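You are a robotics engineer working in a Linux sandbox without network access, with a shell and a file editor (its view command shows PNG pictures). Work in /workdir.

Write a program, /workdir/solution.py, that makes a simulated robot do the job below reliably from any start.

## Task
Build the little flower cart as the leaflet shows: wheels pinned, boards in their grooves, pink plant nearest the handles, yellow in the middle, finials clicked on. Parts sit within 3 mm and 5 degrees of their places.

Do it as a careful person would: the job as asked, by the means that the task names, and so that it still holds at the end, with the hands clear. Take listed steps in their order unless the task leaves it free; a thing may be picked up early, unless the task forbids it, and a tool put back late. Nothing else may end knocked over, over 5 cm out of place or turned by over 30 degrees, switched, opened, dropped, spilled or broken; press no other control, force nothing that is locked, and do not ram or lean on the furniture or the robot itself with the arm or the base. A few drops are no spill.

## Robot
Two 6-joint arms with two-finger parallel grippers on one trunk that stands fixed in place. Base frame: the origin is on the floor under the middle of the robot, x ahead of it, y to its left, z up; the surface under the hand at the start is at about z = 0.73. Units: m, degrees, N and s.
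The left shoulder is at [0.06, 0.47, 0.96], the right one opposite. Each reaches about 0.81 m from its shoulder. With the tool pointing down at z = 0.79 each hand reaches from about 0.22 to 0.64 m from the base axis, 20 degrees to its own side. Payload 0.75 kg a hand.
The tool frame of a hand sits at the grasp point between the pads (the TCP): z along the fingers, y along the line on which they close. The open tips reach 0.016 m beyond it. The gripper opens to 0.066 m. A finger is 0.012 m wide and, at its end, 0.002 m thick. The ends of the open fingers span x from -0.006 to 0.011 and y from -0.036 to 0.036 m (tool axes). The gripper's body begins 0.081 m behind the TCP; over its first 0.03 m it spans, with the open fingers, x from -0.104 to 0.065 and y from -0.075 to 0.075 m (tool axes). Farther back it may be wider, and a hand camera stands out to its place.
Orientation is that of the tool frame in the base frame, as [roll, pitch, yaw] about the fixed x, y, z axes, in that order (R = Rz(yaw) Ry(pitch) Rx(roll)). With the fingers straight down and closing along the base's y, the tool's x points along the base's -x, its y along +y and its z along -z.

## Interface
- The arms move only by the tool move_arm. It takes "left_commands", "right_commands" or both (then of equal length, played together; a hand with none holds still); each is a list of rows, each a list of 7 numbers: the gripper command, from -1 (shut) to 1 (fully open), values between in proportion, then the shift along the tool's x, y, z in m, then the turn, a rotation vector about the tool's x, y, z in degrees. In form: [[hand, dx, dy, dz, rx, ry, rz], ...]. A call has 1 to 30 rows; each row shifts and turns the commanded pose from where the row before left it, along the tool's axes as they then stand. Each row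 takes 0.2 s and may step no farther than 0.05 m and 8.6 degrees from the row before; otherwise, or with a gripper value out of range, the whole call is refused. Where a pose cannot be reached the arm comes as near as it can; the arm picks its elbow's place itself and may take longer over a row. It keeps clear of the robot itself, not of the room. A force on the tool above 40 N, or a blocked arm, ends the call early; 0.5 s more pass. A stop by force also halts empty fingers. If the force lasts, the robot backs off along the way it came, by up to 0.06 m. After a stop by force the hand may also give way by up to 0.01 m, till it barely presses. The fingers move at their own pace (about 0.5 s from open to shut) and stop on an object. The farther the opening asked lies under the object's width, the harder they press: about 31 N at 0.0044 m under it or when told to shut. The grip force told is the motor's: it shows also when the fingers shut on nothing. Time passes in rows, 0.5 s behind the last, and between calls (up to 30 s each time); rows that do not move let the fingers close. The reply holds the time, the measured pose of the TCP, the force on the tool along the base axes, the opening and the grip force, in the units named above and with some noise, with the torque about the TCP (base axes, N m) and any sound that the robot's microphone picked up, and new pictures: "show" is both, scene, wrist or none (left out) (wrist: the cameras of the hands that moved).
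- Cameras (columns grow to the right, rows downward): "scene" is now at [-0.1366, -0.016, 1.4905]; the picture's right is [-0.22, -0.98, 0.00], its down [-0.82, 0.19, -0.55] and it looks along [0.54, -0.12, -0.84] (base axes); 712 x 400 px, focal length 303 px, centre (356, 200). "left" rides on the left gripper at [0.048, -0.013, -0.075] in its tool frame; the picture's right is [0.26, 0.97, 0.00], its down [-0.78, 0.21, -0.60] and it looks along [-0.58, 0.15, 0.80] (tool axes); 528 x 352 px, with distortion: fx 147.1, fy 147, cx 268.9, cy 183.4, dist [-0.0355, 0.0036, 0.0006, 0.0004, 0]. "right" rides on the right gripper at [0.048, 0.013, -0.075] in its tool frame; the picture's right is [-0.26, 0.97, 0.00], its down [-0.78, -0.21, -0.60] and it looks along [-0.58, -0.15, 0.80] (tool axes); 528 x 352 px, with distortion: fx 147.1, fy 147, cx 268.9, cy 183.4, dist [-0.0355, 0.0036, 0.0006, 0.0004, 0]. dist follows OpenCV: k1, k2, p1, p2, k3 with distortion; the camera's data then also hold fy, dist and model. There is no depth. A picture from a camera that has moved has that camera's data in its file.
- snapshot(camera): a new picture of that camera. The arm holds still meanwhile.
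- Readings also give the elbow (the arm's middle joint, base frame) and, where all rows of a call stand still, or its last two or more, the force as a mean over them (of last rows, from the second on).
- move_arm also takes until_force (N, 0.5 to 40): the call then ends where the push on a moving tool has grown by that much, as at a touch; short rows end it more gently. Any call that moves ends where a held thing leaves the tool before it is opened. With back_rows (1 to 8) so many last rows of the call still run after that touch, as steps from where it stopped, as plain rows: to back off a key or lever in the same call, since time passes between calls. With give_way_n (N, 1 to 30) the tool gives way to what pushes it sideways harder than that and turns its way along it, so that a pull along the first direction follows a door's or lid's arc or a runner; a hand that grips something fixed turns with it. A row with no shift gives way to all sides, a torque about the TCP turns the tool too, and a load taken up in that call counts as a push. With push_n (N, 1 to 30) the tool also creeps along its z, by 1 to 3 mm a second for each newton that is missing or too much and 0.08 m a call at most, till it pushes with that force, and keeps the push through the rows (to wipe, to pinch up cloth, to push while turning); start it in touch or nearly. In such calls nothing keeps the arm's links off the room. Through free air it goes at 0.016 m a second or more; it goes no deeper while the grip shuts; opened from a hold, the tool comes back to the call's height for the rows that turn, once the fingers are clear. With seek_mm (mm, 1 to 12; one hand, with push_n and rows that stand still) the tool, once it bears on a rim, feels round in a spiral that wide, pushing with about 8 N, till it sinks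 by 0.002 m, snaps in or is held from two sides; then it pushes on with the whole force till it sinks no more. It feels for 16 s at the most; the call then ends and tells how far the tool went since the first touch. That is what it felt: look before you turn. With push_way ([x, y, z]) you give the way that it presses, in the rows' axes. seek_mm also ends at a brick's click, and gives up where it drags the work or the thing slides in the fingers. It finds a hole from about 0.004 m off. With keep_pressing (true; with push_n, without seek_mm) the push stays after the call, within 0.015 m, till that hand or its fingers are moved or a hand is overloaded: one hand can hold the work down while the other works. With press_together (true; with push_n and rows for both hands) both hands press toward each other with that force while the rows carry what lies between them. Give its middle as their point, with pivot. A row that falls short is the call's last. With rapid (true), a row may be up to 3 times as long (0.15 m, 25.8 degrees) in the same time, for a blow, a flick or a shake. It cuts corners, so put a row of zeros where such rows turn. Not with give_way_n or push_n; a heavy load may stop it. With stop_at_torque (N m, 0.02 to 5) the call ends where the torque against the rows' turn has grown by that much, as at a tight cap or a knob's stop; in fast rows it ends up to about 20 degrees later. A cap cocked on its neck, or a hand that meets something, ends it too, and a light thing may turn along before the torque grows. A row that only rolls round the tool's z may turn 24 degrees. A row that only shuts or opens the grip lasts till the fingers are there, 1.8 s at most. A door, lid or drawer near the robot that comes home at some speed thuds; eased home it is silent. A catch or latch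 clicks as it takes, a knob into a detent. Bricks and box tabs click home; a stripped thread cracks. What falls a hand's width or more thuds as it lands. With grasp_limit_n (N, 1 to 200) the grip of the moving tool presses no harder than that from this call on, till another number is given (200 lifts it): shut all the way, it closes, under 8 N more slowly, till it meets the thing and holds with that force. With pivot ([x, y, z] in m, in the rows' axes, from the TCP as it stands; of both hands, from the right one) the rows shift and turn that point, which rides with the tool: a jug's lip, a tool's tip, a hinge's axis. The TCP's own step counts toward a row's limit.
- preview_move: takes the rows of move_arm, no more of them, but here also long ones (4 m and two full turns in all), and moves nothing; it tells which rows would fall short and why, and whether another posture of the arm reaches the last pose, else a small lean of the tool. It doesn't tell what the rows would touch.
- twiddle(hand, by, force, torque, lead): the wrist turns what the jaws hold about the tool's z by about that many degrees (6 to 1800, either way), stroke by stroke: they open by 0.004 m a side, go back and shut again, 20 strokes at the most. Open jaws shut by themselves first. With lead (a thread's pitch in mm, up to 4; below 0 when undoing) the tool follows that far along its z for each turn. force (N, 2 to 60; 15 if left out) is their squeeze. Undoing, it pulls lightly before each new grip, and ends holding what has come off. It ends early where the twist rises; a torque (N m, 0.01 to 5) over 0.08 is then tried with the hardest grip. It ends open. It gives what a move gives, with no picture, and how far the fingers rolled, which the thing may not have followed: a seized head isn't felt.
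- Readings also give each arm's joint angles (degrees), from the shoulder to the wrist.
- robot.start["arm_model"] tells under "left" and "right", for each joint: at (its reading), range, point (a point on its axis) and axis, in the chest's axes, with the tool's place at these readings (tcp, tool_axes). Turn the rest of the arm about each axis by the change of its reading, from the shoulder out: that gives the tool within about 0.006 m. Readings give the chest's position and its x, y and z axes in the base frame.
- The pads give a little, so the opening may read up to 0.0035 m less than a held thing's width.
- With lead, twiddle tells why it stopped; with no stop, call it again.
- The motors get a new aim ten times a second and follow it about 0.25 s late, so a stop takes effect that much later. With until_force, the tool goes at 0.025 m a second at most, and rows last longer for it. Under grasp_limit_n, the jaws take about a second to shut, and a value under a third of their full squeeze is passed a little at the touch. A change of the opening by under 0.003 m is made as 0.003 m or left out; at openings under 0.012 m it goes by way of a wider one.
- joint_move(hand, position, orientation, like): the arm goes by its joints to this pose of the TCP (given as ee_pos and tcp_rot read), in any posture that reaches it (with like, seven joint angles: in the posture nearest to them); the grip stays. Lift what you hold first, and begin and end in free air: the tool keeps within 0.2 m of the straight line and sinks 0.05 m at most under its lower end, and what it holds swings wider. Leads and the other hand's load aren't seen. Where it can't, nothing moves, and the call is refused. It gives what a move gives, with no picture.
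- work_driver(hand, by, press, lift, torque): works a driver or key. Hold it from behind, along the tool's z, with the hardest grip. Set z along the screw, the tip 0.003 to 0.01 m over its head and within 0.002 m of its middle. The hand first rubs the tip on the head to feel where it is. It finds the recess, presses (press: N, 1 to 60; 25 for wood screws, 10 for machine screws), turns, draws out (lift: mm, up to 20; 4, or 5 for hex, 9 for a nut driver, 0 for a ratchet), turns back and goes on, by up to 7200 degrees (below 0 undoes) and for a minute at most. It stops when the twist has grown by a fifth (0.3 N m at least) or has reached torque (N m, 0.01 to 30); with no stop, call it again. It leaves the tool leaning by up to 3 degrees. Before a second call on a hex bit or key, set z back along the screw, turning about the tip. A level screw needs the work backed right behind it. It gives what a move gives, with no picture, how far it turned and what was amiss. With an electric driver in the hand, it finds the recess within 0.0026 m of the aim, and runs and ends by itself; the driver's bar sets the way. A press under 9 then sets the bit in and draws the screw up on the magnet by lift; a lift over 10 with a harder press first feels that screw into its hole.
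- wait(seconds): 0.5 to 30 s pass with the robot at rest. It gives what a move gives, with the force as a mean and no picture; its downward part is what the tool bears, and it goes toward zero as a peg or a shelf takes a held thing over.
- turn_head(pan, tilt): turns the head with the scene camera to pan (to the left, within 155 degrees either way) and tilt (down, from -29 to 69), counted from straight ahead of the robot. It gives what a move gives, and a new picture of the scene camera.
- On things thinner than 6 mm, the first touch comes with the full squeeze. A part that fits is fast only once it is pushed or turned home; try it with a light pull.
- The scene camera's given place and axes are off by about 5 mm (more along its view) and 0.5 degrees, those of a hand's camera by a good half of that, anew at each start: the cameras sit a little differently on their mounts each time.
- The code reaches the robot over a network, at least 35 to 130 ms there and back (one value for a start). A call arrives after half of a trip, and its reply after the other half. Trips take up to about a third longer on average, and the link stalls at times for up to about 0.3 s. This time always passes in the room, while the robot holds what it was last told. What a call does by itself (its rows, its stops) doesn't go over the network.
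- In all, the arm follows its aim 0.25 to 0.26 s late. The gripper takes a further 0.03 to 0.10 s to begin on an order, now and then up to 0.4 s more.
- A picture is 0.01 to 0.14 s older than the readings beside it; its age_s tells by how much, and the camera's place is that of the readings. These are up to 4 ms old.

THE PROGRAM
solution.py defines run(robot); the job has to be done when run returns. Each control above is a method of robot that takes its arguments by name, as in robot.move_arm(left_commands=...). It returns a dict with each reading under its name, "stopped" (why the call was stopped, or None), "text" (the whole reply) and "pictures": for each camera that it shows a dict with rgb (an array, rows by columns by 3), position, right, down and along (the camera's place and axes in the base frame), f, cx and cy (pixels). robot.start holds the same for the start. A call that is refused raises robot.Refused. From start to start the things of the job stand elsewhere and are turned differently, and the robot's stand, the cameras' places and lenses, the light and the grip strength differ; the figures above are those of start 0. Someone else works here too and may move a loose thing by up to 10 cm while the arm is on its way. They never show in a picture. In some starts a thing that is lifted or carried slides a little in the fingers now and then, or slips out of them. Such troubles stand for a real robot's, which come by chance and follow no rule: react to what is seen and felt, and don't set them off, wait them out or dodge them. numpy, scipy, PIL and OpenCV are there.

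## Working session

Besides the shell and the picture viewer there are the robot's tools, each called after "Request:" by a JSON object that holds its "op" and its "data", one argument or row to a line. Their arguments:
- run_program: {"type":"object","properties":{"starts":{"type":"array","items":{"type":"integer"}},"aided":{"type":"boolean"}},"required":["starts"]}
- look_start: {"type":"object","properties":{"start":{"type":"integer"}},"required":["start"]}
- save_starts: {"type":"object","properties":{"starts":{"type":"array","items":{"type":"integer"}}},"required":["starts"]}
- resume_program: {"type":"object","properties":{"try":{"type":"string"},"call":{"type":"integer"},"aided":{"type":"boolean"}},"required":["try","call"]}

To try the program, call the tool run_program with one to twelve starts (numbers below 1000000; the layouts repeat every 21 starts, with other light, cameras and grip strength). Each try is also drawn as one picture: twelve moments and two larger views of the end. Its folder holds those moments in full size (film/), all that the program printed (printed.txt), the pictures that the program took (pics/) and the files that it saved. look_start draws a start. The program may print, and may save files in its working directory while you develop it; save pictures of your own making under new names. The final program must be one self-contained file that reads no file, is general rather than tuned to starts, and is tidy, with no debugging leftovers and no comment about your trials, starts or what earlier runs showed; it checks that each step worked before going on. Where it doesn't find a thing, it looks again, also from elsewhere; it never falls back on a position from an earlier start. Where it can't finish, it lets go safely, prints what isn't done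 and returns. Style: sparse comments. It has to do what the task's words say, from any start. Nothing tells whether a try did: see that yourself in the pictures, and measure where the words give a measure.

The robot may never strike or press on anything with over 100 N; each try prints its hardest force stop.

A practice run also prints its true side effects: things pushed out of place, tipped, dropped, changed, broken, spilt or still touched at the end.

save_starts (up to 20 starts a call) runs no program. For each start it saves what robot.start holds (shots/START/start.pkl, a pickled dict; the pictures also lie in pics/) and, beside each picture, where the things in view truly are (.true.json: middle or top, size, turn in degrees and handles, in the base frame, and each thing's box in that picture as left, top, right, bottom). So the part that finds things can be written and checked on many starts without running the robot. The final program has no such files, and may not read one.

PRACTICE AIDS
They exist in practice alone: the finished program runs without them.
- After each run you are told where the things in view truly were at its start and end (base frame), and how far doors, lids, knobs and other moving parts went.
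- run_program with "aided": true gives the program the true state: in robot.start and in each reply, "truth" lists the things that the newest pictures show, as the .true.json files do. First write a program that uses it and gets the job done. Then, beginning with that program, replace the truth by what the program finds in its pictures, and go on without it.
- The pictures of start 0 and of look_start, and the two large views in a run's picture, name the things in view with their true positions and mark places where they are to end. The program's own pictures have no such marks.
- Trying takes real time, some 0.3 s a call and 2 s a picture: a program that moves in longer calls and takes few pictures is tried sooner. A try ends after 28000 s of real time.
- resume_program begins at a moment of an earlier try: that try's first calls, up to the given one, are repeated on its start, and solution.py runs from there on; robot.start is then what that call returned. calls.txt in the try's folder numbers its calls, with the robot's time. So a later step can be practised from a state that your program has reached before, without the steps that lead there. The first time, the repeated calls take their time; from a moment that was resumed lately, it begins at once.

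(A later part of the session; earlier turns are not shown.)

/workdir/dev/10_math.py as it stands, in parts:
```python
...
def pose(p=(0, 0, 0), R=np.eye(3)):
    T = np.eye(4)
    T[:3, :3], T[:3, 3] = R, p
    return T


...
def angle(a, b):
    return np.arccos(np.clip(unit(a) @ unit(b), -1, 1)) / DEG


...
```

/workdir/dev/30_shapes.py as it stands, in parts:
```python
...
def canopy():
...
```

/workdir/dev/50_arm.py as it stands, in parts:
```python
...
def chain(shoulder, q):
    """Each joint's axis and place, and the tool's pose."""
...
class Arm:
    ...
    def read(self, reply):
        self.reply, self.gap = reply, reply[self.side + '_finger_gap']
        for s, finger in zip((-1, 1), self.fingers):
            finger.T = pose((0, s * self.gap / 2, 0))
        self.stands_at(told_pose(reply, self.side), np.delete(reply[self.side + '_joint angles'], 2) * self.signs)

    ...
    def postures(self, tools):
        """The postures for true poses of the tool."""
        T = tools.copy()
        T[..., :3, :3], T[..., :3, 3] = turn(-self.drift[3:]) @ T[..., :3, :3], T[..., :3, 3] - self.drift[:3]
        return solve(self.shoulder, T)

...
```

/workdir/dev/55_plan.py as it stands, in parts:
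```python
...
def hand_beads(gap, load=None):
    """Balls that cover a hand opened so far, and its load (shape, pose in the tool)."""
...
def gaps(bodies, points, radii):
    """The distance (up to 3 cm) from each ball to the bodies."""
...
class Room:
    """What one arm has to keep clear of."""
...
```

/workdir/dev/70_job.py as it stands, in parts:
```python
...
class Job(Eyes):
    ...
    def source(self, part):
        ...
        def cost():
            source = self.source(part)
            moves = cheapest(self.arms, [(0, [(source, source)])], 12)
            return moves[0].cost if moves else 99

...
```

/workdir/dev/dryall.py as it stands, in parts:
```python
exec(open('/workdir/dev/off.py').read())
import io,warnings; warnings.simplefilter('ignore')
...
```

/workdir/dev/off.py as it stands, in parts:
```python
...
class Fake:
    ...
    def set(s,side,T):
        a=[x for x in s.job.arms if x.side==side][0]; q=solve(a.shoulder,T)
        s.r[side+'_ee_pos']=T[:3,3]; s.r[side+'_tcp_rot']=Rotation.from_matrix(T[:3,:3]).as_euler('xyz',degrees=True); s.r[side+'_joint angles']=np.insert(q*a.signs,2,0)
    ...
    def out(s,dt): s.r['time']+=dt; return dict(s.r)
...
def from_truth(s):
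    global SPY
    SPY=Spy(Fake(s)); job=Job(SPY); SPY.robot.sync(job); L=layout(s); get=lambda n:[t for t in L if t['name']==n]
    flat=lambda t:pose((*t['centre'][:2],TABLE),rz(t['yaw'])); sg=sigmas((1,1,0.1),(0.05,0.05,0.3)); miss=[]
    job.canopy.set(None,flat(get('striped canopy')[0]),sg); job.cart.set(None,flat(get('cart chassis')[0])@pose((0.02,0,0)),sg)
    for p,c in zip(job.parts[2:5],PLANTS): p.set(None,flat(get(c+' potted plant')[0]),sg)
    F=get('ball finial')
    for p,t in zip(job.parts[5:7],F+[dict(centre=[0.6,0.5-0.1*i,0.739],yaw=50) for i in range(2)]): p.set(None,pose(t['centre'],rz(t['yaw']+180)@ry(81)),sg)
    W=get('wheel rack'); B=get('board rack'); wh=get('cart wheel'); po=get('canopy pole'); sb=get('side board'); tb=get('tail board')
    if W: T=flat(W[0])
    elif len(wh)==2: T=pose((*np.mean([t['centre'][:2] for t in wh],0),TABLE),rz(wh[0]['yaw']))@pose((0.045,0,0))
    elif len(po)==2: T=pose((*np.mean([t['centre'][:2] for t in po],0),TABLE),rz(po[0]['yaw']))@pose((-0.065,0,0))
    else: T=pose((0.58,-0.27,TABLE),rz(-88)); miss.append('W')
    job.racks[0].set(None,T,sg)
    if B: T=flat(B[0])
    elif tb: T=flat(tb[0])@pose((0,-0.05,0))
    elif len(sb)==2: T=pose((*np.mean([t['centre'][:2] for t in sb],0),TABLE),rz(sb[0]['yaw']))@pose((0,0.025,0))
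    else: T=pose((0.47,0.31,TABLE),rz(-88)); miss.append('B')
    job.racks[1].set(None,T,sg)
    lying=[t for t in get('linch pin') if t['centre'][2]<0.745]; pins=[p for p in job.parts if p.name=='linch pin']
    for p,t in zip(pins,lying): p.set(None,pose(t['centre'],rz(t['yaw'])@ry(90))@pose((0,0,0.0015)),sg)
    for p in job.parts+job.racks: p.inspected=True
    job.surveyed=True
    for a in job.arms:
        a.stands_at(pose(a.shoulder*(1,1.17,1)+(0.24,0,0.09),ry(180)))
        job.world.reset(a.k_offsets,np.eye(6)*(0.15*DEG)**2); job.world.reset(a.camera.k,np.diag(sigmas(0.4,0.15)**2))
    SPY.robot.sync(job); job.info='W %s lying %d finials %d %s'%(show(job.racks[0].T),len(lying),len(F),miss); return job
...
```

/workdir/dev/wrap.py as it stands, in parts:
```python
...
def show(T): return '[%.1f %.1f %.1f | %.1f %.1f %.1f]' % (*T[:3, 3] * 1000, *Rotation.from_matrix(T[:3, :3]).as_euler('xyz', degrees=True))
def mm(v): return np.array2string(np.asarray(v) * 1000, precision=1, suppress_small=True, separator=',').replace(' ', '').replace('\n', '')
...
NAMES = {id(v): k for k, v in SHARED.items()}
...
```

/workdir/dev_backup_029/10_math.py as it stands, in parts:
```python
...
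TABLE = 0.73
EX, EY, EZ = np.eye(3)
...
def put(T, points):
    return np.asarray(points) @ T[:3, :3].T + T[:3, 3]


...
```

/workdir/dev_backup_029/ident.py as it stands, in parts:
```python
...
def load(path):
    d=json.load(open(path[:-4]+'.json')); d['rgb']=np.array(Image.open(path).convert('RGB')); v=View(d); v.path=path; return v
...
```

View /workdir/pics/a.png

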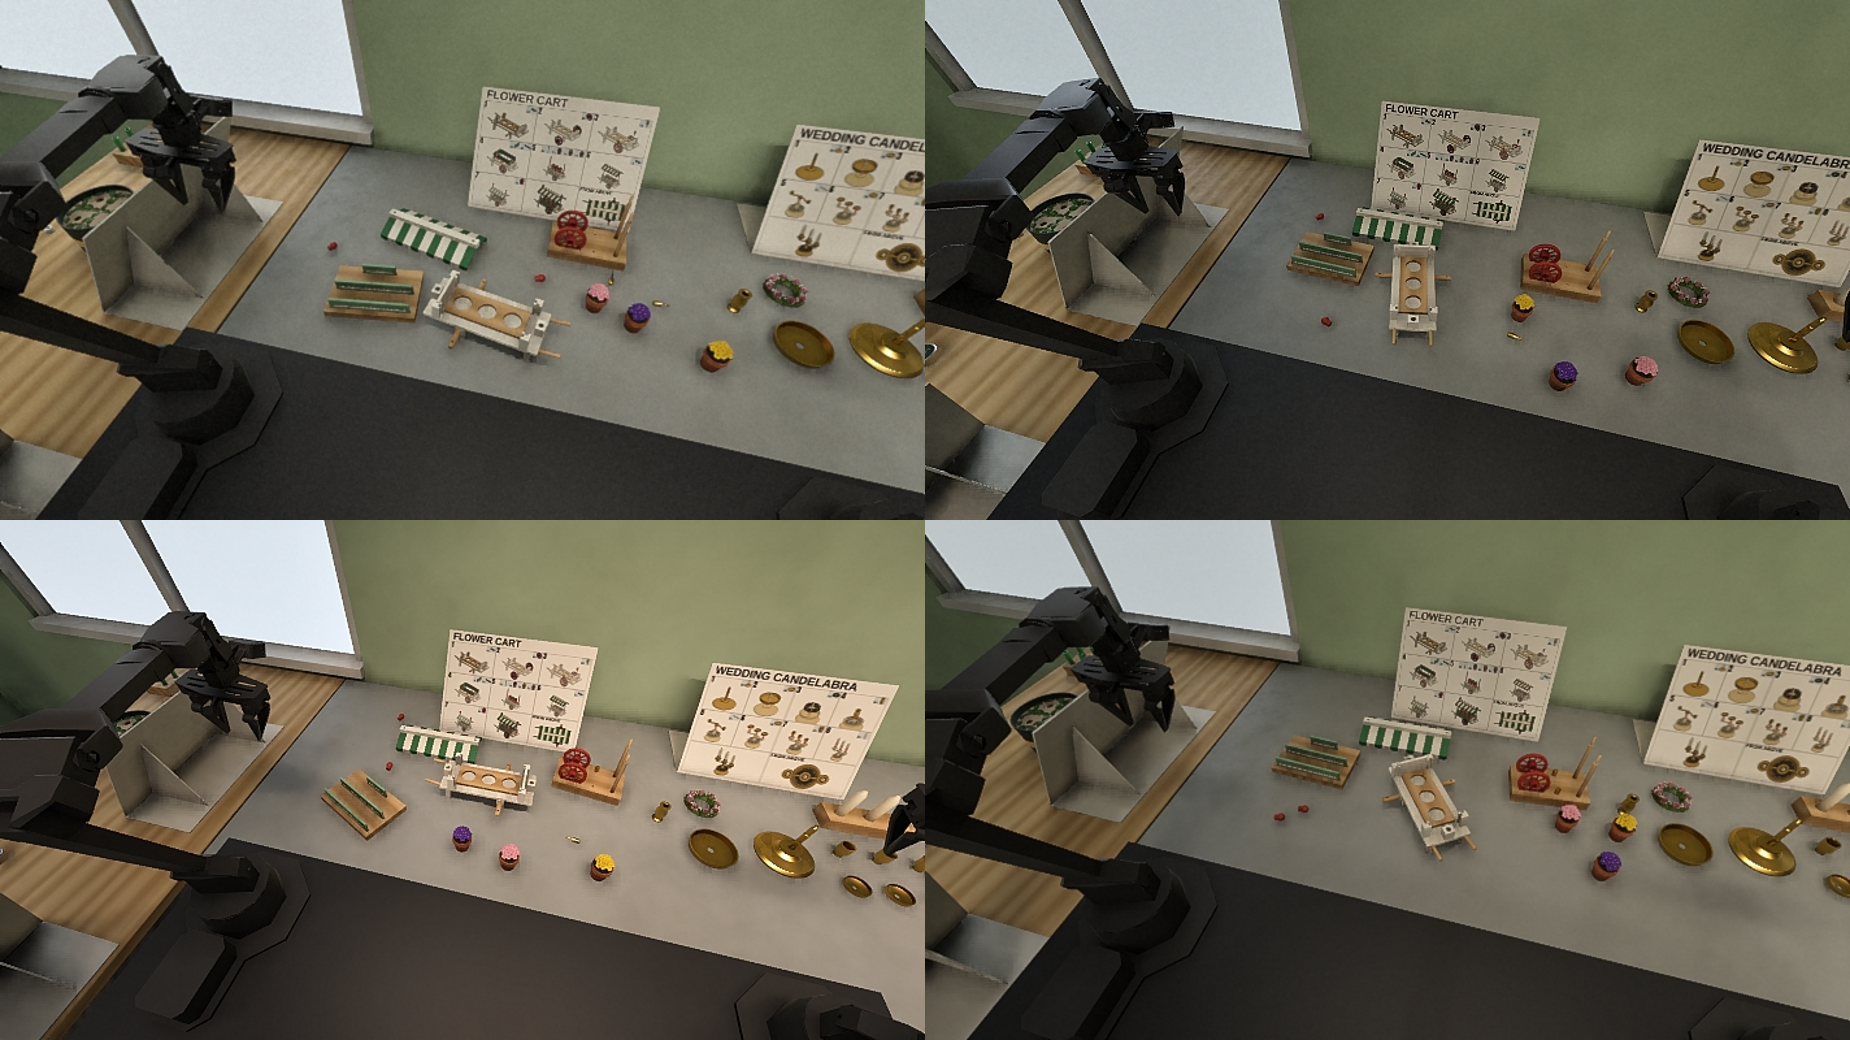

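```bash
cd /workdir && cat > /tmp/t5.py <<'EOF'
exec(open('/workdir/dev/off.py').read())
import warnings; warnings.simplefilter('ignore')
def who(room,q,balls):
    _,pl,T=chain(room.arm.shoulder,q); P=np.r_[put(T,balls[:,:3]),np.linspace(pl[2],pl[3],8)]; r=np.r_[balls[:,3],np.full(8,.05)]
    g=[(gaps([b],P,r).min(),NAMES.get(id(b[0]),'?'),gaps([b],P,r).argmin()) for b in room.bodies]+[((P[:,2]-r).min()-TABLE,'table',(P[:,2]-r).argmin())]; g.sort()
    a,n,i=g[0]; return round(a*1000,1),n,mm(balls[i,:3]) if i<len(balls) else 'fore'
def why(job,p):
    site=job.source(p); out=[]
    for a in job.arms:
        c=site.cost(a)
        for g,t in zip(*np.nonzero(c<np.inf)):
            gr=p.kind.grasps[g]; at=a.postures(site.stops[0,g,t]); out.append((who(Room(a,[p],[(p.shape,site.T)],True),at,hand_beads(gr.opening)),a.side,int(g),int(t),round(c[g,t],1),round(angle(site.tools[g,t][:3,2],-EZ))))
    print(p.name,show(p.pose()),len(out)); [print('  ',o) for o in sorted(out,reverse=True)[:4]]
job=from_truth(5); job.canopy.T=None; why(job,job.parts[5])
for s,far in ((9,(663,-218)),(16,(693,-229))):
    job=from_truth(s); print(show(job.racks[0].T))
    for p in job.parts:
        if p.name=='wheel': p.T=None
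    why(job,[p for p in job.parts if p.name=='linch pin' and p.parent is None and p.T[0,3]>0.6][0])
EOF
python /tmp/t5.py; python - <<'EOF'
import pickle
for r in ('029_start0','029_start4','029_start2'):
    T=pickle.load(open(f'/workdir/runs/{r}/truth.pkl','rb')); S={}
    for n,L in T:
        for t in L:
            if 'rack' in t['name'] or 'leaflet' in t['name']: S.setdefault(t['name'],set()).add((tuple(t['centre']),t.get('yaw')))
    print(r,S)
EOF
```

```text
finial [763.0 444.0 739.0 | 0.0 81.0 -15.0] 0
[585.0 -245.0 730.0 | 0.0 0.0 -90.0]
linch pin [661.5 -217.8 736.0 | -173.0 90.0 0.0] 58
   ((np.float64(-5.0), 'WHEEL_RACK', '[13.5,-24.3,-10.]'), 'right', 17, 17, np.float64(0.4), 21)
   ((np.float64(-6.2), 'WHEEL_RACK', '[13.5,-24.3,-10.]'), 'right', 16, 18, np.float64(0.5), 26)
   ((np.float64(-7.5), 'WHEEL_RACK', '[13.5,-24.3,-10.]'), 'right', 16, 17, np.float64(0.4), 28)
   ((np.float64(-8.0), 'WHEEL_RACK', '[15.4,28.5,-19.5]'), 'right', 15, 19, np.float64(0.9), 35)
[561.5 -273.9 730.0 | 0.0 0.0 -81.0]
linch pin [691.6 -229.6 736.0 | 158.0 90.0 0.0] 36
   ((np.float64(-0.5), 'PIN', '[54.,-7.,-83.]'), 'right', 15, 18, np.float64(0.8), 34)
   ((np.float64(-1.6), 'table', '[8.4,12.7,16.]'), 'right', 15, 19, np.float64(0.8), 35)
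   ((np.float64(-1.6), 'table', '[-1.6,-12.7,16.]'), 'right', 1, 1, np.float64(2.5), 35)
   ((np.float64(-3.6), 'table', '[8.4,12.7,16.]'), 'right', 15, 20, np.float64(0.8), 39)
029_start0 {'leaflet': {((0.834, 0.037, 0.863), -91.0), ((0.422, 0.791, 0.863), -180.0)}, 'board rack': {((0.473, 0.312, 0.739), -87.0)}, 'wheel rack': {((0.589, -0.269, 0.743), -90.0), ((0.59, -0.269, 0.743), -89.0), ((0.584, -0.27, 0.743), -88.0)}}
029_start4 {'leaflet': {((0.423, 0.791, 0.863), 180.0), ((0.833, -0.01, 0.863), -90.0)}, 'board rack': {((0.397, 0.325, 0.739), -91.0), ((0.398, 0.325, 0.739), -91.0)}, 'wheel rack': {((0.628, -0.27, 0.743), -120.0), ((0.623, -0.268, 0.743), -117.0), ((0.629, -0.27, 0.743), -120.0)}}
029_start2 {'leaflet': {((0.835, -0.034, 0.863), -91.0), ((0.423, 0.791, 0.863), 180.0)}, 'board rack': {((0.425, 0.353, 0.739), -99.0)}, 'wheel rack': {((0.597, -0.292, 0.743), -86.0), ((0.602, -0.29, 0.743), -88.0)}}
```

```bash
cd /workdir && ls dev && wc -l dev/[0-9]*.py && cat dev/10_math.py dev/20_solid.py
```

```text
10_math.py
20_solid.py
25_edges.py
30_shapes.py
40_world.py
45_search.py
50_arm.py
55_plan.py
60_eyes.py
65_fit.py
70_job.py
ba.py
ba0.pkl
ba1.pkl
ba2.pkl
base0.py
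base1.py
build.py
cams0.pkl
dryall.py
ed.py
ident.py
kin.py
lay.py
lg.sh
lib.py
mont.py
off.py
old_edges.py
old_solid.py
ov.py
p0.py
plot.py
shapes0.py
sm.py
stat.pkl
t1.py
t10.py
t2.py
t3.py
t4.py
t5.py
t6.py
t7.py
t8.py
t9.py
wrap.py
zoom.py
   109 dev/10_math.py
   279 dev/20_solid.py
   195 dev/25_edges.py
    83 dev/30_shapes.py
   109 dev/40_world.py
   186 dev/45_search.py
   260 dev/50_arm.py
   294 dev/55_plan.py
   257 dev/60_eyes.py
   141 dev/65_fit.py
   328 dev/70_job.py
  2241 total
"""Builds the flower cart: wheels, linch pins, boards, poles and plants, canopy, finials.

Every part has a solid model. The models are fitted to the edges in the pictures, which
gives the parts' places and the arms' true postures; all moves are planned on these models.
"""
import collections
import contextlib
import functools
import heapq
import itertools

import cv2
import numpy as np
from scipy.spatial.transform import Rotation

MM = 0.001
DEG = np.pi / 180
TABLE = 0.73
EX, EY, EZ = np.eye(3)


def unit(v):
    v = np.asarray(v, float)
    return v / np.maximum(np.linalg.norm(v, axis=-1, keepdims=True), 1e-12)


def cross(a, b):
    a, b = np.asarray(a), np.asarray(b)
    return np.stack([a[..., 1] * b[..., 2] - a[..., 2] * b[..., 1], a[..., 2] * b[..., 0] - a[..., 0] * b[..., 2],
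                     a[..., 0] * b[..., 1] - a[..., 1] * b[..., 0]], -1)


def skew(v):
    return np.array([[0, -v[2], v[1]], [v[2], 0, -v[0]], [-v[1], v[0], 0]])


def turn(rotvec):
    angle = np.linalg.norm(rotvec)
    if angle < 1e-12:
        return np.eye(3)
    k = skew(np.asarray(rotvec) / angle)
    return np.eye(3) + np.sin(angle) * k + (1 - np.cos(angle)) * k @ k


def rotvec(R):
    return Rotation.from_matrix(R[:3, :3]).as_rotvec()


def rx(deg):
    c, s = np.cos(deg * DEG), np.sin(deg * DEG)
    return np.array([[1, 0, 0], [0, c, -s], [0, s, c]])


def ry(deg):
    c, s = np.cos(deg * DEG), np.sin(deg * DEG)
    return np.array([[c, 0, s], [0, 1, 0], [-s, 0, c]])


def rz(deg):
    c, s = np.cos(deg * DEG), np.sin(deg * DEG)
    return np.array([[c, -s, 0], [s, c, 0], [0, 0, 1]])


def pose(p=(0, 0, 0), R=np.eye(3)):
    T = np.eye(4)
    T[:3, :3], T[:3, 3] = R, p
    return T


def inv(T):
    return pose(-T[:3, :3].T @ T[:3, 3], T[:3, :3].T)


def put(T, points):
    return np.asarray(points) @ T[:3, :3].T + T[:3, 3]


def shifted(T, by):
    return pose(T[:3, 3] + by, T[:3, :3])


def nudged(T, d):
    """T shifted by d[:3] and turned by d[3:] about its own origin, in the parent's axes."""
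    return pose(T[:3, 3] + d[:3], turn(d[3:6]) @ T[:3, :3])


def offset(A, B):
    """The nudge that takes A to B."""
    return np.r_[B[:3, 3] - A[:3, 3], rotvec(B[:3, :3] @ A[:3, :3].T)]


def frame(z, x_hint=None):
    z = unit(z)
    if x_hint is None or np.linalg.norm(cross(z, x_hint)) < 1e-6:
        x_hint = EX if abs(z[0]) < 0.9 else EY
    y = unit(cross(z, x_hint))
    return np.stack([cross(y, z), y, z], 1)


def angle(a, b):
    return np.arccos(np.clip(unit(a) @ unit(b), -1, 1)) / DEG


def heading(v):
    return np.arctan2(v[1], v[0]) / DEG


def wrap(deg, period=360):
    return (deg + period / 2) % period - period / 2


# ---------------------------------------------------------------- solid models (sizes in mm)

(UNKNOWN, GREY, WHITE, WOOD, RED, BRASS, SAGE, GREEN, CLAY, PINK, YELLOW, PURPLE, DARK, BLACK) = range(14)
COLOURS = np.array([(120, 120, 112), (128, 127, 122), (194, 188, 176), (150, 116, 77), (135, 44, 37), (140, 105, 35),
                    (106, 128, 100), (56, 98, 62), (135, 70, 43), (205, 137, 146), (205, 168, 38), (85, 47, 124),
                    (42, 42, 28), (32, 32, 32)], float)
CORNERS = np.array(list(itertools.product((0, 1), repeat=3)))
FACES = [np.flatnonzero(CORNERS[:, axis] == end) for axis in range(3) for end in (0, 1)]
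RIBS = [(i, j) for i, j in itertools.combinations(range(8), 2) if abs(CORNERS[i] - CORNERS[j]).sum() == 1]


class Block:
    """Joins two rectangles (z, x0, x1, y0, y1). `cuts` are solids taken out of it."""

    def __init__(self, colour, near, far, T=np.eye(4), cuts=(), edges=True):
        self.colour, self.cuts, self.edges = colour, cuts, edges
        self.hull = put(T, np.array([(s[1 + i], s[3 + j], s[0]) for s in (near, far) for i in (0, 1) for j in (0, 1)]) * MM)
        quads = self.hull[FACES]
        normals = unit(cross(quads[:, 0] - quads[:, 3], quads[:, 1] - quads[:, 2]))
        self.normals = normals * np.sign((normals * (quads.mean(1) - self.hull.mean(0))).sum(1))[:, None]
        self.levels = (self.normals * quads[:, 0]).sum(1)

    def creases(self, step):
        return [stretch(self.hull[i], self.hull[j], step) for i, j in RIBS]

    def contours(self, eye, step):
        return []

    @staticmethod
    def pack(solids):
        return np.array([s.normals for s in solids]), np.array([s.levels for s in solids])

    @staticmethod
    def spans(eye, rays, normals, levels):
        rate = (rays @ normals.transpose(2, 1, 0).reshape(3, -1)).reshape(len(rays), 6, len(levels))
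        t = (levels - normals @ eye).T / np.where(rate == 0, 1e-12, rate)
        return np.where(rate < 0, t, -np.inf).max(1), np.where(rate < 0, np.inf, t).min(1)

    @staticmethod
    def distance(points, normals, levels):
        d = (points @ normals.transpose(2, 1, 0).reshape(3, -1)).reshape(len(points), 3, 2, len(levels))
        d = (d - levels.T.reshape(3, 2, -1)).max(2)
        return np.sqrt((np.maximum(d, 0) ** 2).sum(1)) + np.minimum(d.max(1), 0)

    @staticmethod
    def normal(at, normals, levels):
        return normals[np.arange(len(at)), ((normals * at[:, None]).sum(-1) - levels).argmax(1)]


def box(colour, xs, ys, zs, **more):
    return Block(colour, (zs[0], *xs, *ys), (zs[1], *xs, *ys), **more)


class Cone:
    """A frustum from a to b with radii r0 and r1."""

    def __init__(self, colour, a, b, r0, r1=None, cuts=(), edges=True):
        self.colour, self.cuts, self.edges = colour, cuts, edges
        a, b = np.multiply(a, MM), np.multiply(b, MM)
        self.T, self.length = pose(a, frame(b - a)), np.linalg.norm(b - a)
        self.r0, self.r1 = r0 * MM, (r0 if r1 is None else r1) * MM
        self.hull = put(self.T, np.concatenate([ring(r * 1.09, z, 8)[0] for r, z in ((self.r0, 0), (self.r1, self.length))]))

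    def creases(self, step):
        rings = [ring(r, z, max(10, int(6.3 * r / step))) for r, z in ((self.r0, 0), (self.r1, self.length))]
        return [(put(self.T, p), t @ self.T[:3, :3].T) for p, t in rings]

    def contours(self, eye, step):
        e = put(inv(self.T), eye)
        c = np.clip((self.r0 + (self.r1 - self.r0) / self.length * e[2]) / max(np.hypot(*e[:2]), 1e-6), -1, 1)
        ways = [rz(heading(e) + sign * np.arccos(c) / DEG)[:, 0] for sign in (1, -1)]
        return [stretch(put(self.T, u * self.r0), put(self.T, u * self.r1 + EZ * self.length), step) for u in ways]

    @staticmethod
    def pack(solids):
        return [np.array(x) for x in zip(*((s.T[:3, 3], s.T[:3, 2], s.length, s.r0, (s.r1 - s.r0) / s.length) for s in solids))]

    @staticmethod
    def spans(eye, rays, base, axis, length, r0, slope):
        o = eye - base
        oz, dz = (o * axis).sum(1), rays @ axis.T
        dz = np.where(abs(dz) < 1e-9, 1e-9, dz)
        r, dr = r0 + slope * oz, slope * dz
        a, b = 1 - dz * dz - dr * dr, rays @ o.T - oz * dz - r * dr
        a = np.where(abs(a) < 1e-12, 1e-12, a)
        disc = b * b - a * ((o * o).sum(1) - oz * oz - r * r)
        root = np.sqrt(abs(disc))
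        lo = np.where((a < 0) & (dr <= 0), -np.inf, (-b - root) / a)
        hi = np.where((a < 0) & (dr > 0), np.inf, (-b + root) / a)
        t0, t1 = -oz / dz, (length - oz) / dz
        return np.where(disc > 0, np.maximum(lo, np.minimum(t0, t1)), np.inf), np.minimum(hi, np.maximum(t0, t1))

    @staticmethod
    def distance(points, base, axis, length, r0, slope):
        z = points @ axis.T - (base * axis).sum(1)
        square = (points ** 2).sum(1)[:, None] - 2 * points @ base.T + (base ** 2).sum(1) - z * z
        side, end = np.sqrt(abs(square)) - r0 - slope * np.clip(z, 0, length), np.maximum(-z, z - length)
        return np.hypot(np.maximum(side, 0), np.maximum(end, 0)) + np.minimum(np.maximum(side, end), 0)

    @staticmethod
    def normal(at, base, axis, length, r0, slope):
        z = ((at - base) * axis).sum(1, keepdims=True)
        side = unit(unit(at - base - z * axis) - slope[:, None] * axis)
        return np.where(z < 1e-6, -axis, np.where(z > length[:, None] - 1e-6, axis, side))


class Ball:
    def __init__(self, colour, centre, r, edges=True):
        self.colour, self.cuts, self.edges = colour, (), edges
        self.centre, self.r = np.multiply(centre, MM), r * MM
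        self.hull = self.centre + np.r_[np.eye(3), -np.eye(3), unit(CORNERS - 0.5)] * self.r

    def creases(self, step):
        return []

    def contours(self, eye, step):
        r, far, R = self.r, np.linalg.norm(eye - self.centre), frame(eye - self.centre)
        p, t = ring(r * np.sqrt(max(1 - (r / far) ** 2, 0)), r * r / far, max(16, int(6.3 * r / step)))
        return [(self.centre + p @ R.T, t @ R.T)]

    @staticmethod
    def pack(solids):
        return np.array([s.centre for s in solids]), np.array([s.r for s in solids])

    @staticmethod
    def spans(eye, rays, centre, r):
        b = rays @ (eye - centre).T
        disc = b * b - ((eye - centre) ** 2).sum(1) + r * r
        return np.where(disc > 0, -b - np.sqrt(abs(disc)), np.inf), -b + np.sqrt(abs(disc))

    @staticmethod
    def distance(points, centre, r):
        return np.linalg.norm(points[:, None] - centre, axis=-1) - r

    @staticmethod
    def normal(at, centre, r):
        return unit(at - centre)


def lathe(colour, profile, **more):
    """Cones along z through a profile of (z, r)."""
    return [Cone(colour, (0, 0, z0), (0, 0, z1), r0, r1, **more)
            for (z0, r0), (z1, r1) in zip(profile, profile[1:]) if z0 != z1]


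def ring(r, z, n):
    a = (np.arange(n) + 0.5) * 2 * np.pi / n
    c, s, o = np.cos(a), np.sin(a), np.zeros(n)
    return np.stack([r * c, r * s, o + z], 1), np.stack([-s, c, o], 1)


def stretch(a, b, step):
    n = max(1, int(np.linalg.norm(b - a) / step + 0.37))
    t = (np.arange(n)[:, None] + 0.5) / n
    return a + t * (b - a), np.repeat(unit(b - a)[None], n, 0)


def grouped(solids):
    kinds = [(kind, [i for i, s in enumerate(solids) if isinstance(s, kind)]) for kind in (Block, Cone, Ball)]
    return [(kind, np.array(k), kind.pack([solids[i] for i in k])) for kind, k in kinds if k]


class Shape:
    """A union of solids; `marks` are closed curves that show as edges on it."""

    def __init__(self, solids, marks=()):
        self.solids, self.marks, self.outlines = solids, marks, {}
        self.all = solids + list({id(c): c for s in solids for c in s.cuts}.values())
        self.cut_by = [(i, self.all.index(c)) for i, s in enumerate(solids) for c in s.cuts]
        self.groups, self.filled = grouped(self.all), grouped(solids)
        self.colour = np.array([s.colour for s in self.all])
        self.hull = np.concatenate([s.hull for s in solids])
        self.low, self.high = self.hull.min(0), self.hull.max(0)
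        self.centre = (self.low + self.high) / 2
        self.radius = np.linalg.norm(self.hull - self.centre, axis=1).max() + MM

    def cast(self, eye, rays):
        """Distance, colour and normal where rays from eye first meet the shape."""
        n, m = len(rays), len(self.solids)
        t0, t1 = np.empty((2, n, len(self.all)))
        for kind, k, data in self.groups:
            t0[:, k], t1[:, k] = kind.spans(eye, rays, *data)
        t0[t0 > t1] = np.inf
        t, face = t0[:, :m].copy(), np.tile(np.arange(m), (n, 1))
        for i, c in self.cut_by * 2:
            inside = (t0[:, c] - 1e-6 <= t[:, i]) & (t[:, i] < t1[:, c])
            t[inside, i], face[inside, i] = t1[inside, c], c
        t[(t > t1[:, :m] - 1e-5) | (t < 0.002)] = np.inf
        first = t.argmin(1)
        t, face, normal = t[np.arange(n), first], face[np.arange(n), first], np.zeros((n, 3))
        for kind, k, data in self.groups:
            hit = np.flatnonzero(np.isin(face, k) & (t < np.inf))
            normal[hit] = kind.normal(eye + rays[hit] * t[hit, None], *(x[np.searchsorted(k, face[hit])] for x in data))
        return t, self.colour[face], normal * np.where(face == first, 1, -1)[:, None]

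    def outline(self, eye, step):
        """Points and tangents on all edges and on the round solids' contours as seen from eye."""
        if step not in self.outlines:
            lines = [(np.zeros((0, 3)),) * 2] + [line for s in self.all if s.edges for line in s.creases(step)]
            lines += [(loop * MM, unit(np.roll(loop, -1, 0) - np.roll(loop, 1, 0))) for loop in self.marks]
            self.outlines[step] = [np.concatenate(x) for x in zip(*lines)]
        lines = [self.outlines[step]] + [line for s in self.solids if s.edges for line in s.contours(eye, step)]
        return [np.concatenate(x) for x in zip(*lines)]

    def distance(self, points):
        """How far each point lies outside the shape; holes count as filled."""
        return np.min([kind.distance(points, *data).min(1) for kind, _, data in self.filled], 0)


def cast(bodies, eye, rays):
    """What rays from eye meet among (shape, pose) bodies on the table: distance, colour, normal, body."""
    t = np.where(rays[:, 2] < -1e-6, (TABLE - 2e-4 - eye[2]) / np.minimum(rays[:, 2], -1e-6), 9.0)
    colour, normal = np.where(t < 1.6, GREY, UNKNOWN), np.tile(EZ, (len(rays), 1))
    which = np.full(len(rays), -1)
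    for i, (shape, T) in enumerate(bodies):
        to = put(T, shape.centre) - eye
        along = rays @ to
        k = np.flatnonzero((to @ to - along ** 2 < shape.radius ** 2) & (along > -shape.radius))
        if len(k):
            ti, ci, ni = shape.cast(put(inv(T), eye), rays[k] @ T[:3, :3])
            near = ti < t[k]
            k = k[near]
            t[k], colour[k], normal[k], which[k] = ti[near], ci[near], ni[near] @ T[:3, :3].T, i
    return t, colour, normal, which


# ---------------------------------------------------------------- pictures

class View:
    """A picture with its lens; points are given in the camera's axes (right, down, along)."""

    def __init__(self, picture):
        self.rgb = np.asarray(picture['rgb'])[..., :3].astype(np.float32)
        self.f = np.array([picture['f'], picture.get('fy', picture['f'])], float)
        self.c = np.array([picture['cx'], picture['cy']], float) - 0.5
        self.dist = np.array(picture.get('dist', np.zeros(5)), float)
        R = np.stack([picture['right'], picture['down'], picture['along']], 1)
        self.told = pose(picture['position'], Rotation.from_matrix(R).as_matrix())
        self.size = np.array(self.rgb.shape[1::-1])
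        self.log = cv2.GaussianBlur(np.log(self.rgb + 25), (0, 0), 0.6)
        self.linear = (self.rgb / 255) ** 2.2
        self.blurred = {}

    def slopes(self, blur):
        if blur not in self.blurred:
            image = cv2.GaussianBlur(self.log, (0, 0), blur)
            self.blurred[blur] = [cv2.Sobel(image, -1, *way, scale=0.25 * blur) for way in ((1, 0), (0, 1))]
        return self.blurred[blur]

    def warp(self, xy):
        k1, k2, p1, p2, k3 = self.dist
        x, y = xy[..., 0], xy[..., 1]
        r2 = np.minimum(x * x + y * y, 7)
        k = 1 + r2 * (k1 + r2 * (k2 + r2 * k3))
        return np.stack([x * k + 2 * p1 * x * y + p2 * (r2 + 2 * x * x),
                         y * k + p1 * (r2 + 2 * y * y) + 2 * p2 * x * y], -1)

    def project(self, points):
        return self.warp(points[..., :2] / np.maximum(points[..., 2:], 1e-3)) * self.f + self.c

    def rays(self, pixels):
        target = (np.asarray(pixels, float) - self.c) / self.f
        xy = target.copy()
        for _ in range(8 if self.dist.any() else 0):
            xy += 1.08 * (target - self.warp(xy))
        return unit(np.concatenate([xy, np.ones_like(xy[..., :1])], -1))

    def shows(self, points, border=3):
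        uv = self.project(points)
        return (points[..., 2] > 0.01) & ((uv > border) & (uv < self.size - 1 - border)).all(-1)

    @staticmethod
    def sample(image, uv):
        flat = uv.reshape(-1, 2).astype(np.float32)
        flat = np.r_[flat, np.zeros((-len(flat) % 512 or 512, 2), np.float32)].reshape(-1, 512, 2)
        out = cv2.remap(image, flat, None, cv2.INTER_LINEAR, borderMode=cv2.BORDER_REPLICATE)
        return out.reshape((-1,) + image.shape[2:])[:uv.size // 2].reshape(uv.shape[:-1] + image.shape[2:])
```

```bash
cd /workdir && cat dev/30_shapes.py dev/40_world.py
```

```text
# ---------------------------------------------------------------- the kit and the robot as solids

def chassis():
    """Origin on the table under the deck's middle; the handles point along -x."""
    seats = [Cone(WOOD, (x, 0, 56), (x, 0, 64), 18.1) for x in (-53, 0, 53)]
    pin_holes = [Cone(DARK, (40, y, 30), (40, y, 48), 2.5, edges=False) for y in (-80.8, 80.8)]
    solids = [box(WHITE, (-119, 119), (-50, 50), (48, 56)), box(WOOD, (-81, 81), (-32, 32), (56, 64), cuts=seats),
              box(WHITE, (87, 93), (-38.5, 38.5), (56, 94)), box(WHITE, (31, 49), (-49.8, 49.8), (30, 48)),
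              Cone(WOOD, (40, -89, 39), (40, 89, 39), 6, cuts=pin_holes)]
    marks, a = [], np.arange(12) * np.pi / 6
    for s in (-1, 1):
        solids += [box(WHITE, (s * 100, s * 118), (-11, 11), (56, 80), cuts=[
                       Cone(DARK, (s * 109, 0, 56), (s * 109, 0, 78.7), 5.4),
                       Cone(WHITE, (s * 109, 0, 78.7), (s * 109, 0, 80), 5.4, 6.7, edges=False)]),
                   Cone(WOOD, (-119, s * 38, 52), (-160, s * 38, 58.5), 4),
                   box(WHITE, (-106, -94), (s * 30, s * 42), (0, 48)),
                   box(WHITE, (34, 46), (s * 28, s * 34), (0, 30), edges=False),
                   Cone(WOOD, (40, s * 89, 39), (40, s * 92, 39), 6, 3.8)]
        marks.append(np.c_[40 + 2.5 * np.cos(a), s * 80.8 + 2.5 * np.sin(a), 39 + np.sqrt(36 - (2.5 * np.cos(a)) ** 2)])
        for t in (-1, 1):
            solids.append(box(WHITE, (s * 82, s * 98), (t * 34, t * 50), (56, 90), cuts=[
                box(DARK, (s * 82, s * 86.6), (t * 38.6, t * 45.4), (56, 90)),
                box(DARK, (s * 86.6, s * 93.4), (t * 34, t * 38.6), (56, 90))]))
    return Shape(solids, marks)


def wheel():
    bore = [Cone(DARK, (0, 0, -11), (0, 0, 11), 6.4, edges=False)]
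    bore += [Cone(DARK, (0, 0, s * 9.6), (0, 0, s * 11), 6.4, 7.8, edges=False) for s in (-1, 1)]
    rim = Cone(RED, (0, 0, -4), (0, 0, 4), 36.6, cuts=[Cone(RED, (0, 0, -4), (0, 0, 4), 29)])
    return Shape([rim] + lathe(RED, [(-11, 10), (0, 12.6), (11, 10)], cuts=bore))


def board(half):
    return Shape([box(SAGE, (-half, half), (-3, 3), (-19, 19)),
                  box(WHITE, (7.5 - half, half - 7.5), (-3.1, 3.1), (-2.3, 2.3))])


def plant(colour):
    soil = [Cone(DARK, (0, 0, 40), (0, 0, 43.5), 20.5)]
    return Shape([*lathe(CLAY, [(0, 16.3), (32, 21.2)]), Cone(CLAY, (0, 0, 32), (0, 0, 43.5), 23, cuts=soil),
                  *lathe(DARK, [(40, 12), (55, 17)], edges=False),
                  *lathe(colour, [(55, 20.5), (63, 18.5), (71, 7)], edges=False)])


def canopy():
    solids = [box(WHITE, (-121, 121), (-9, 9), (33, 49),
                  cuts=[Cone(DARK, (x, 0, 33), (x, 0, 49), 3.6) for x in (-109, 109)])]
    for s, k in itertools.product((-1, 1), range(11)):
        colour, xs = (GREEN, WHITE)[k % 2], (22 * k - 121, 22 * k - 99)
        slope = pose((0, 0, 41.3 * MM), rz(90 - 90 * s) @ rx(-25.5))
        solids += [box(colour, xs, (9, 61), (-2, 0), T=slope), box(colour, xs, (s * 53, s * 55), (0, 15), edges=False)]
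    return Shape(solids)


def finger(s):
    """In the tool's axes, with the jaws shut."""
    sections = [(16, -1.65, 8.45, -0.1, 1.74), (-36, -20.7, 18.6, 5.24, 24.8), (-44, -23, 26, 6, 25.5),
                (-58, -25, 28, 7, 27), (-81, -23, 22, 8, 27)]
    sections = [(z, x0, x1, s * y0, s * y1) for z, x0, x1, y0, y1 in sections]
    return Shape([Block(BLACK, a, b, edges=a[0] > 0) for a, b in zip(sections, sections[1:])])


CHASSIS, WHEEL, CANOPY = chassis(), wheel(), canopy()
SIDE_BOARD, TAIL_BOARD = board(86), board(38)
PLANTS = {'pink': plant(PINK), 'yellow': plant(YELLOW), 'purple': plant(PURPLE)}
PIN = Shape(lathe(BRASS, [(-19, 2), (0, 2), (0, 6), (16, 6)]))
POLE = Shape(lathe(WOOD, [(0, 5), (130, 5), (130, 3.2), (150.5, 3.2), (154, 1.6)]))
FINIAL = Shape([Ball(RED, (0, 0, 3), 9.2), Cone(RED, (0, 0, -12), (0, 0, -2), 6.8)])
BOARD_RACK = Shape([box(WOOD, (-97.5, 97.5), (-65, 65), (0, 18), cuts=[
    box(DARK, (-half, half), (y - 3.5, y + 3.5), (6, 18)) for y, half in ((-50, 87), (0, 87), (50, 39))])])
WHEEL_RACK = Shape([box(WOOD, (-90, 90), (-50, 50), (0, 27), cuts=[hole for y in (-30, 30) for hole in (
    box(DARK, (-75, -15), (y - 4.5, y + 4.5), (6, 27)), Cone(DARK, (15, y, 6), (15, y, 27), 2.8), Cone(DARK, (65, y, 6), (65, y, 27), 5.6))])])
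LEAFLET = Shape([box(WHITE, (0, 3), (-210, 210), (0, 297), T=pose(R=ry(26)))])
FINGERS = finger(-1), finger(1)
PALM_BOXES = [((-24, 28), (-75, 75), (-103, -81)), ((-104, -24), (-28, 28), (-138, -96)), ((28, 65), (-32, 32), (-110, -72))]
PALM = Shape([*(box(BLACK, *sides, edges=False) for sides in PALM_BOXES), box(BLACK, (15, 28), (-70, 70), (-81, -73), edges=False),
              Cone(BLACK, (0, 0, -103), (0, 0, -225), 42, edges=False)])
LINK = Shape([Cone(BLACK, (0, 0, -30), (0, 0, 330), 42, edges=False)])
BEYOND = Shape([box(UNKNOWN, (200, 900), (s * 520, s * 900), (730, 850)) for s in (-1, 1.25)])
PLINTH = Shape([box(BLACK, (-300, 183), (-650, 650), (0, 96), edges=False)])


# ---------------------------------------------------------------- what is known of the places (a Kalman filter)

def sigmas(mm, deg):
    """Six standard deviations from one or three for the shift and one or three for the turn."""
    return np.r_[np.broadcast_to(mm, 3) * MM, np.broadcast_to(deg, 3) * DEG]


def carried(A, B):
    """How a nudge of pose A shows in a pose B that rides on it."""
    M = np.eye(6)
    M[:3, 3:] = -skew(B[:3, 3] - A[:3, 3])
    return M


def both(R):
    return np.kron(np.eye(2), R[:3, :3])


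class World:
    SIZE = 6 * 40

    def __init__(self):
        self.P, self.used, self.things, self.arms = np.zeros((self.SIZE, self.SIZE)), 0, [], []
        self.snaps = 0

    def allot(self, sigma):
        k = slice(self.used, self.used + 6)
        self.used += 6
        self.reset(k, np.diag(sigma ** 2))
        return k

    def reset(self, k, spread):
        self.P[k], self.P[:, k] = 0, 0
        self.P[k, k] = spread

    def correct(self, J, noise, y, after):
        """Takes in that J @ state, blurred by noise, turned out as y with covariance `after`."""
        S = J @ self.P @ J.T + noise + 1e-12 * np.eye(len(y))
        K = np.linalg.solve(S, J @ self.P).T
        self.P -= K @ (S - after) @ K.T
        self.P = (self.P + self.P.T) / 2
        for node in self.arms + self.things:
            node.amend(K @ y)

    def solids(self):
        return [t for t in self.things if t.shape and t.found()]

    def bodies(self, without=()):
        return [(t.shape, t.pose()) for t in self.solids() if t not in without] + self.links()

    def links(self, without=None):
        return [body for arm in self.arms if arm is not without for body in arm.links(arm.posture())]


class Thing:
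    """Something whose pose T on its parent (or in the room) is estimated; T is None while it is not found."""

    def __init__(self, world, name, shape=None, parent=None, T=None, sigma=np.zeros(6)):
        self.world, self.name, self.shape, self.parent, self.T = world, name, shape, parent, T
        self.k, self.gain = world.allot(sigma), 1.0
        world.things.append(self)

    def pose(self):
        return self.parent.pose() @ self.T if self.parent else self.T

    def found(self):
        return self.T is not None and (not isinstance(self.parent, Thing) or self.parent.found())

    def jacobian(self):
        J, A = np.zeros((6, World.SIZE)), np.eye(4)
        if self.parent:
            A = self.parent.pose()
            J = carried(A, A @ self.T) @ self.parent.jacobian()
        J[:, self.k] += both(A)
        return J

    def amend(self, d):
        if self.T is not None:
            self.T = nudged(self.T, d[self.k])

    def set(self, parent, T, sigma, about=None):
        self.parent, self.T = parent, T
        self.world.reset(self.k, 0)
        self.loosen(sigma, about)

    def loosen(self, sigma, about=None):
        """Adds doubt, in the parent's axes; the turns are about its own origin or another point."""
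        M = np.eye(6) if about is None else carried(pose(about), self.T)
        self.world.P[self.k, self.k] += M @ np.diag(sigma ** 2) @ M.T

    def pass_to(self, parent):
        """Changes the parent, keeping the pose and what is known about it."""
        T, J = self.pose(), self.jacobian()
        if parent:
            A = parent.pose()
            T, J = inv(A) @ T, both(A).T @ (J - carried(A, T) @ parent.jacobian())
        F = np.eye(World.SIZE)
        F[self.k] = J
        self.parent, self.T, self.world.P = parent, T, F @ self.world.P @ F.T

    def rides_on(self, other):
        return self is other or self.parent is other or isinstance(self.parent, Thing) and self.parent.rides_on(other)

    def doubt(self, other):
        """Covariance of this pose as seen from another thing, in the room's axes."""
        J = self.jacobian() - carried(other.pose(), self.pose()) @ other.jacobian()
        return J @ self.world.P @ J.T
```

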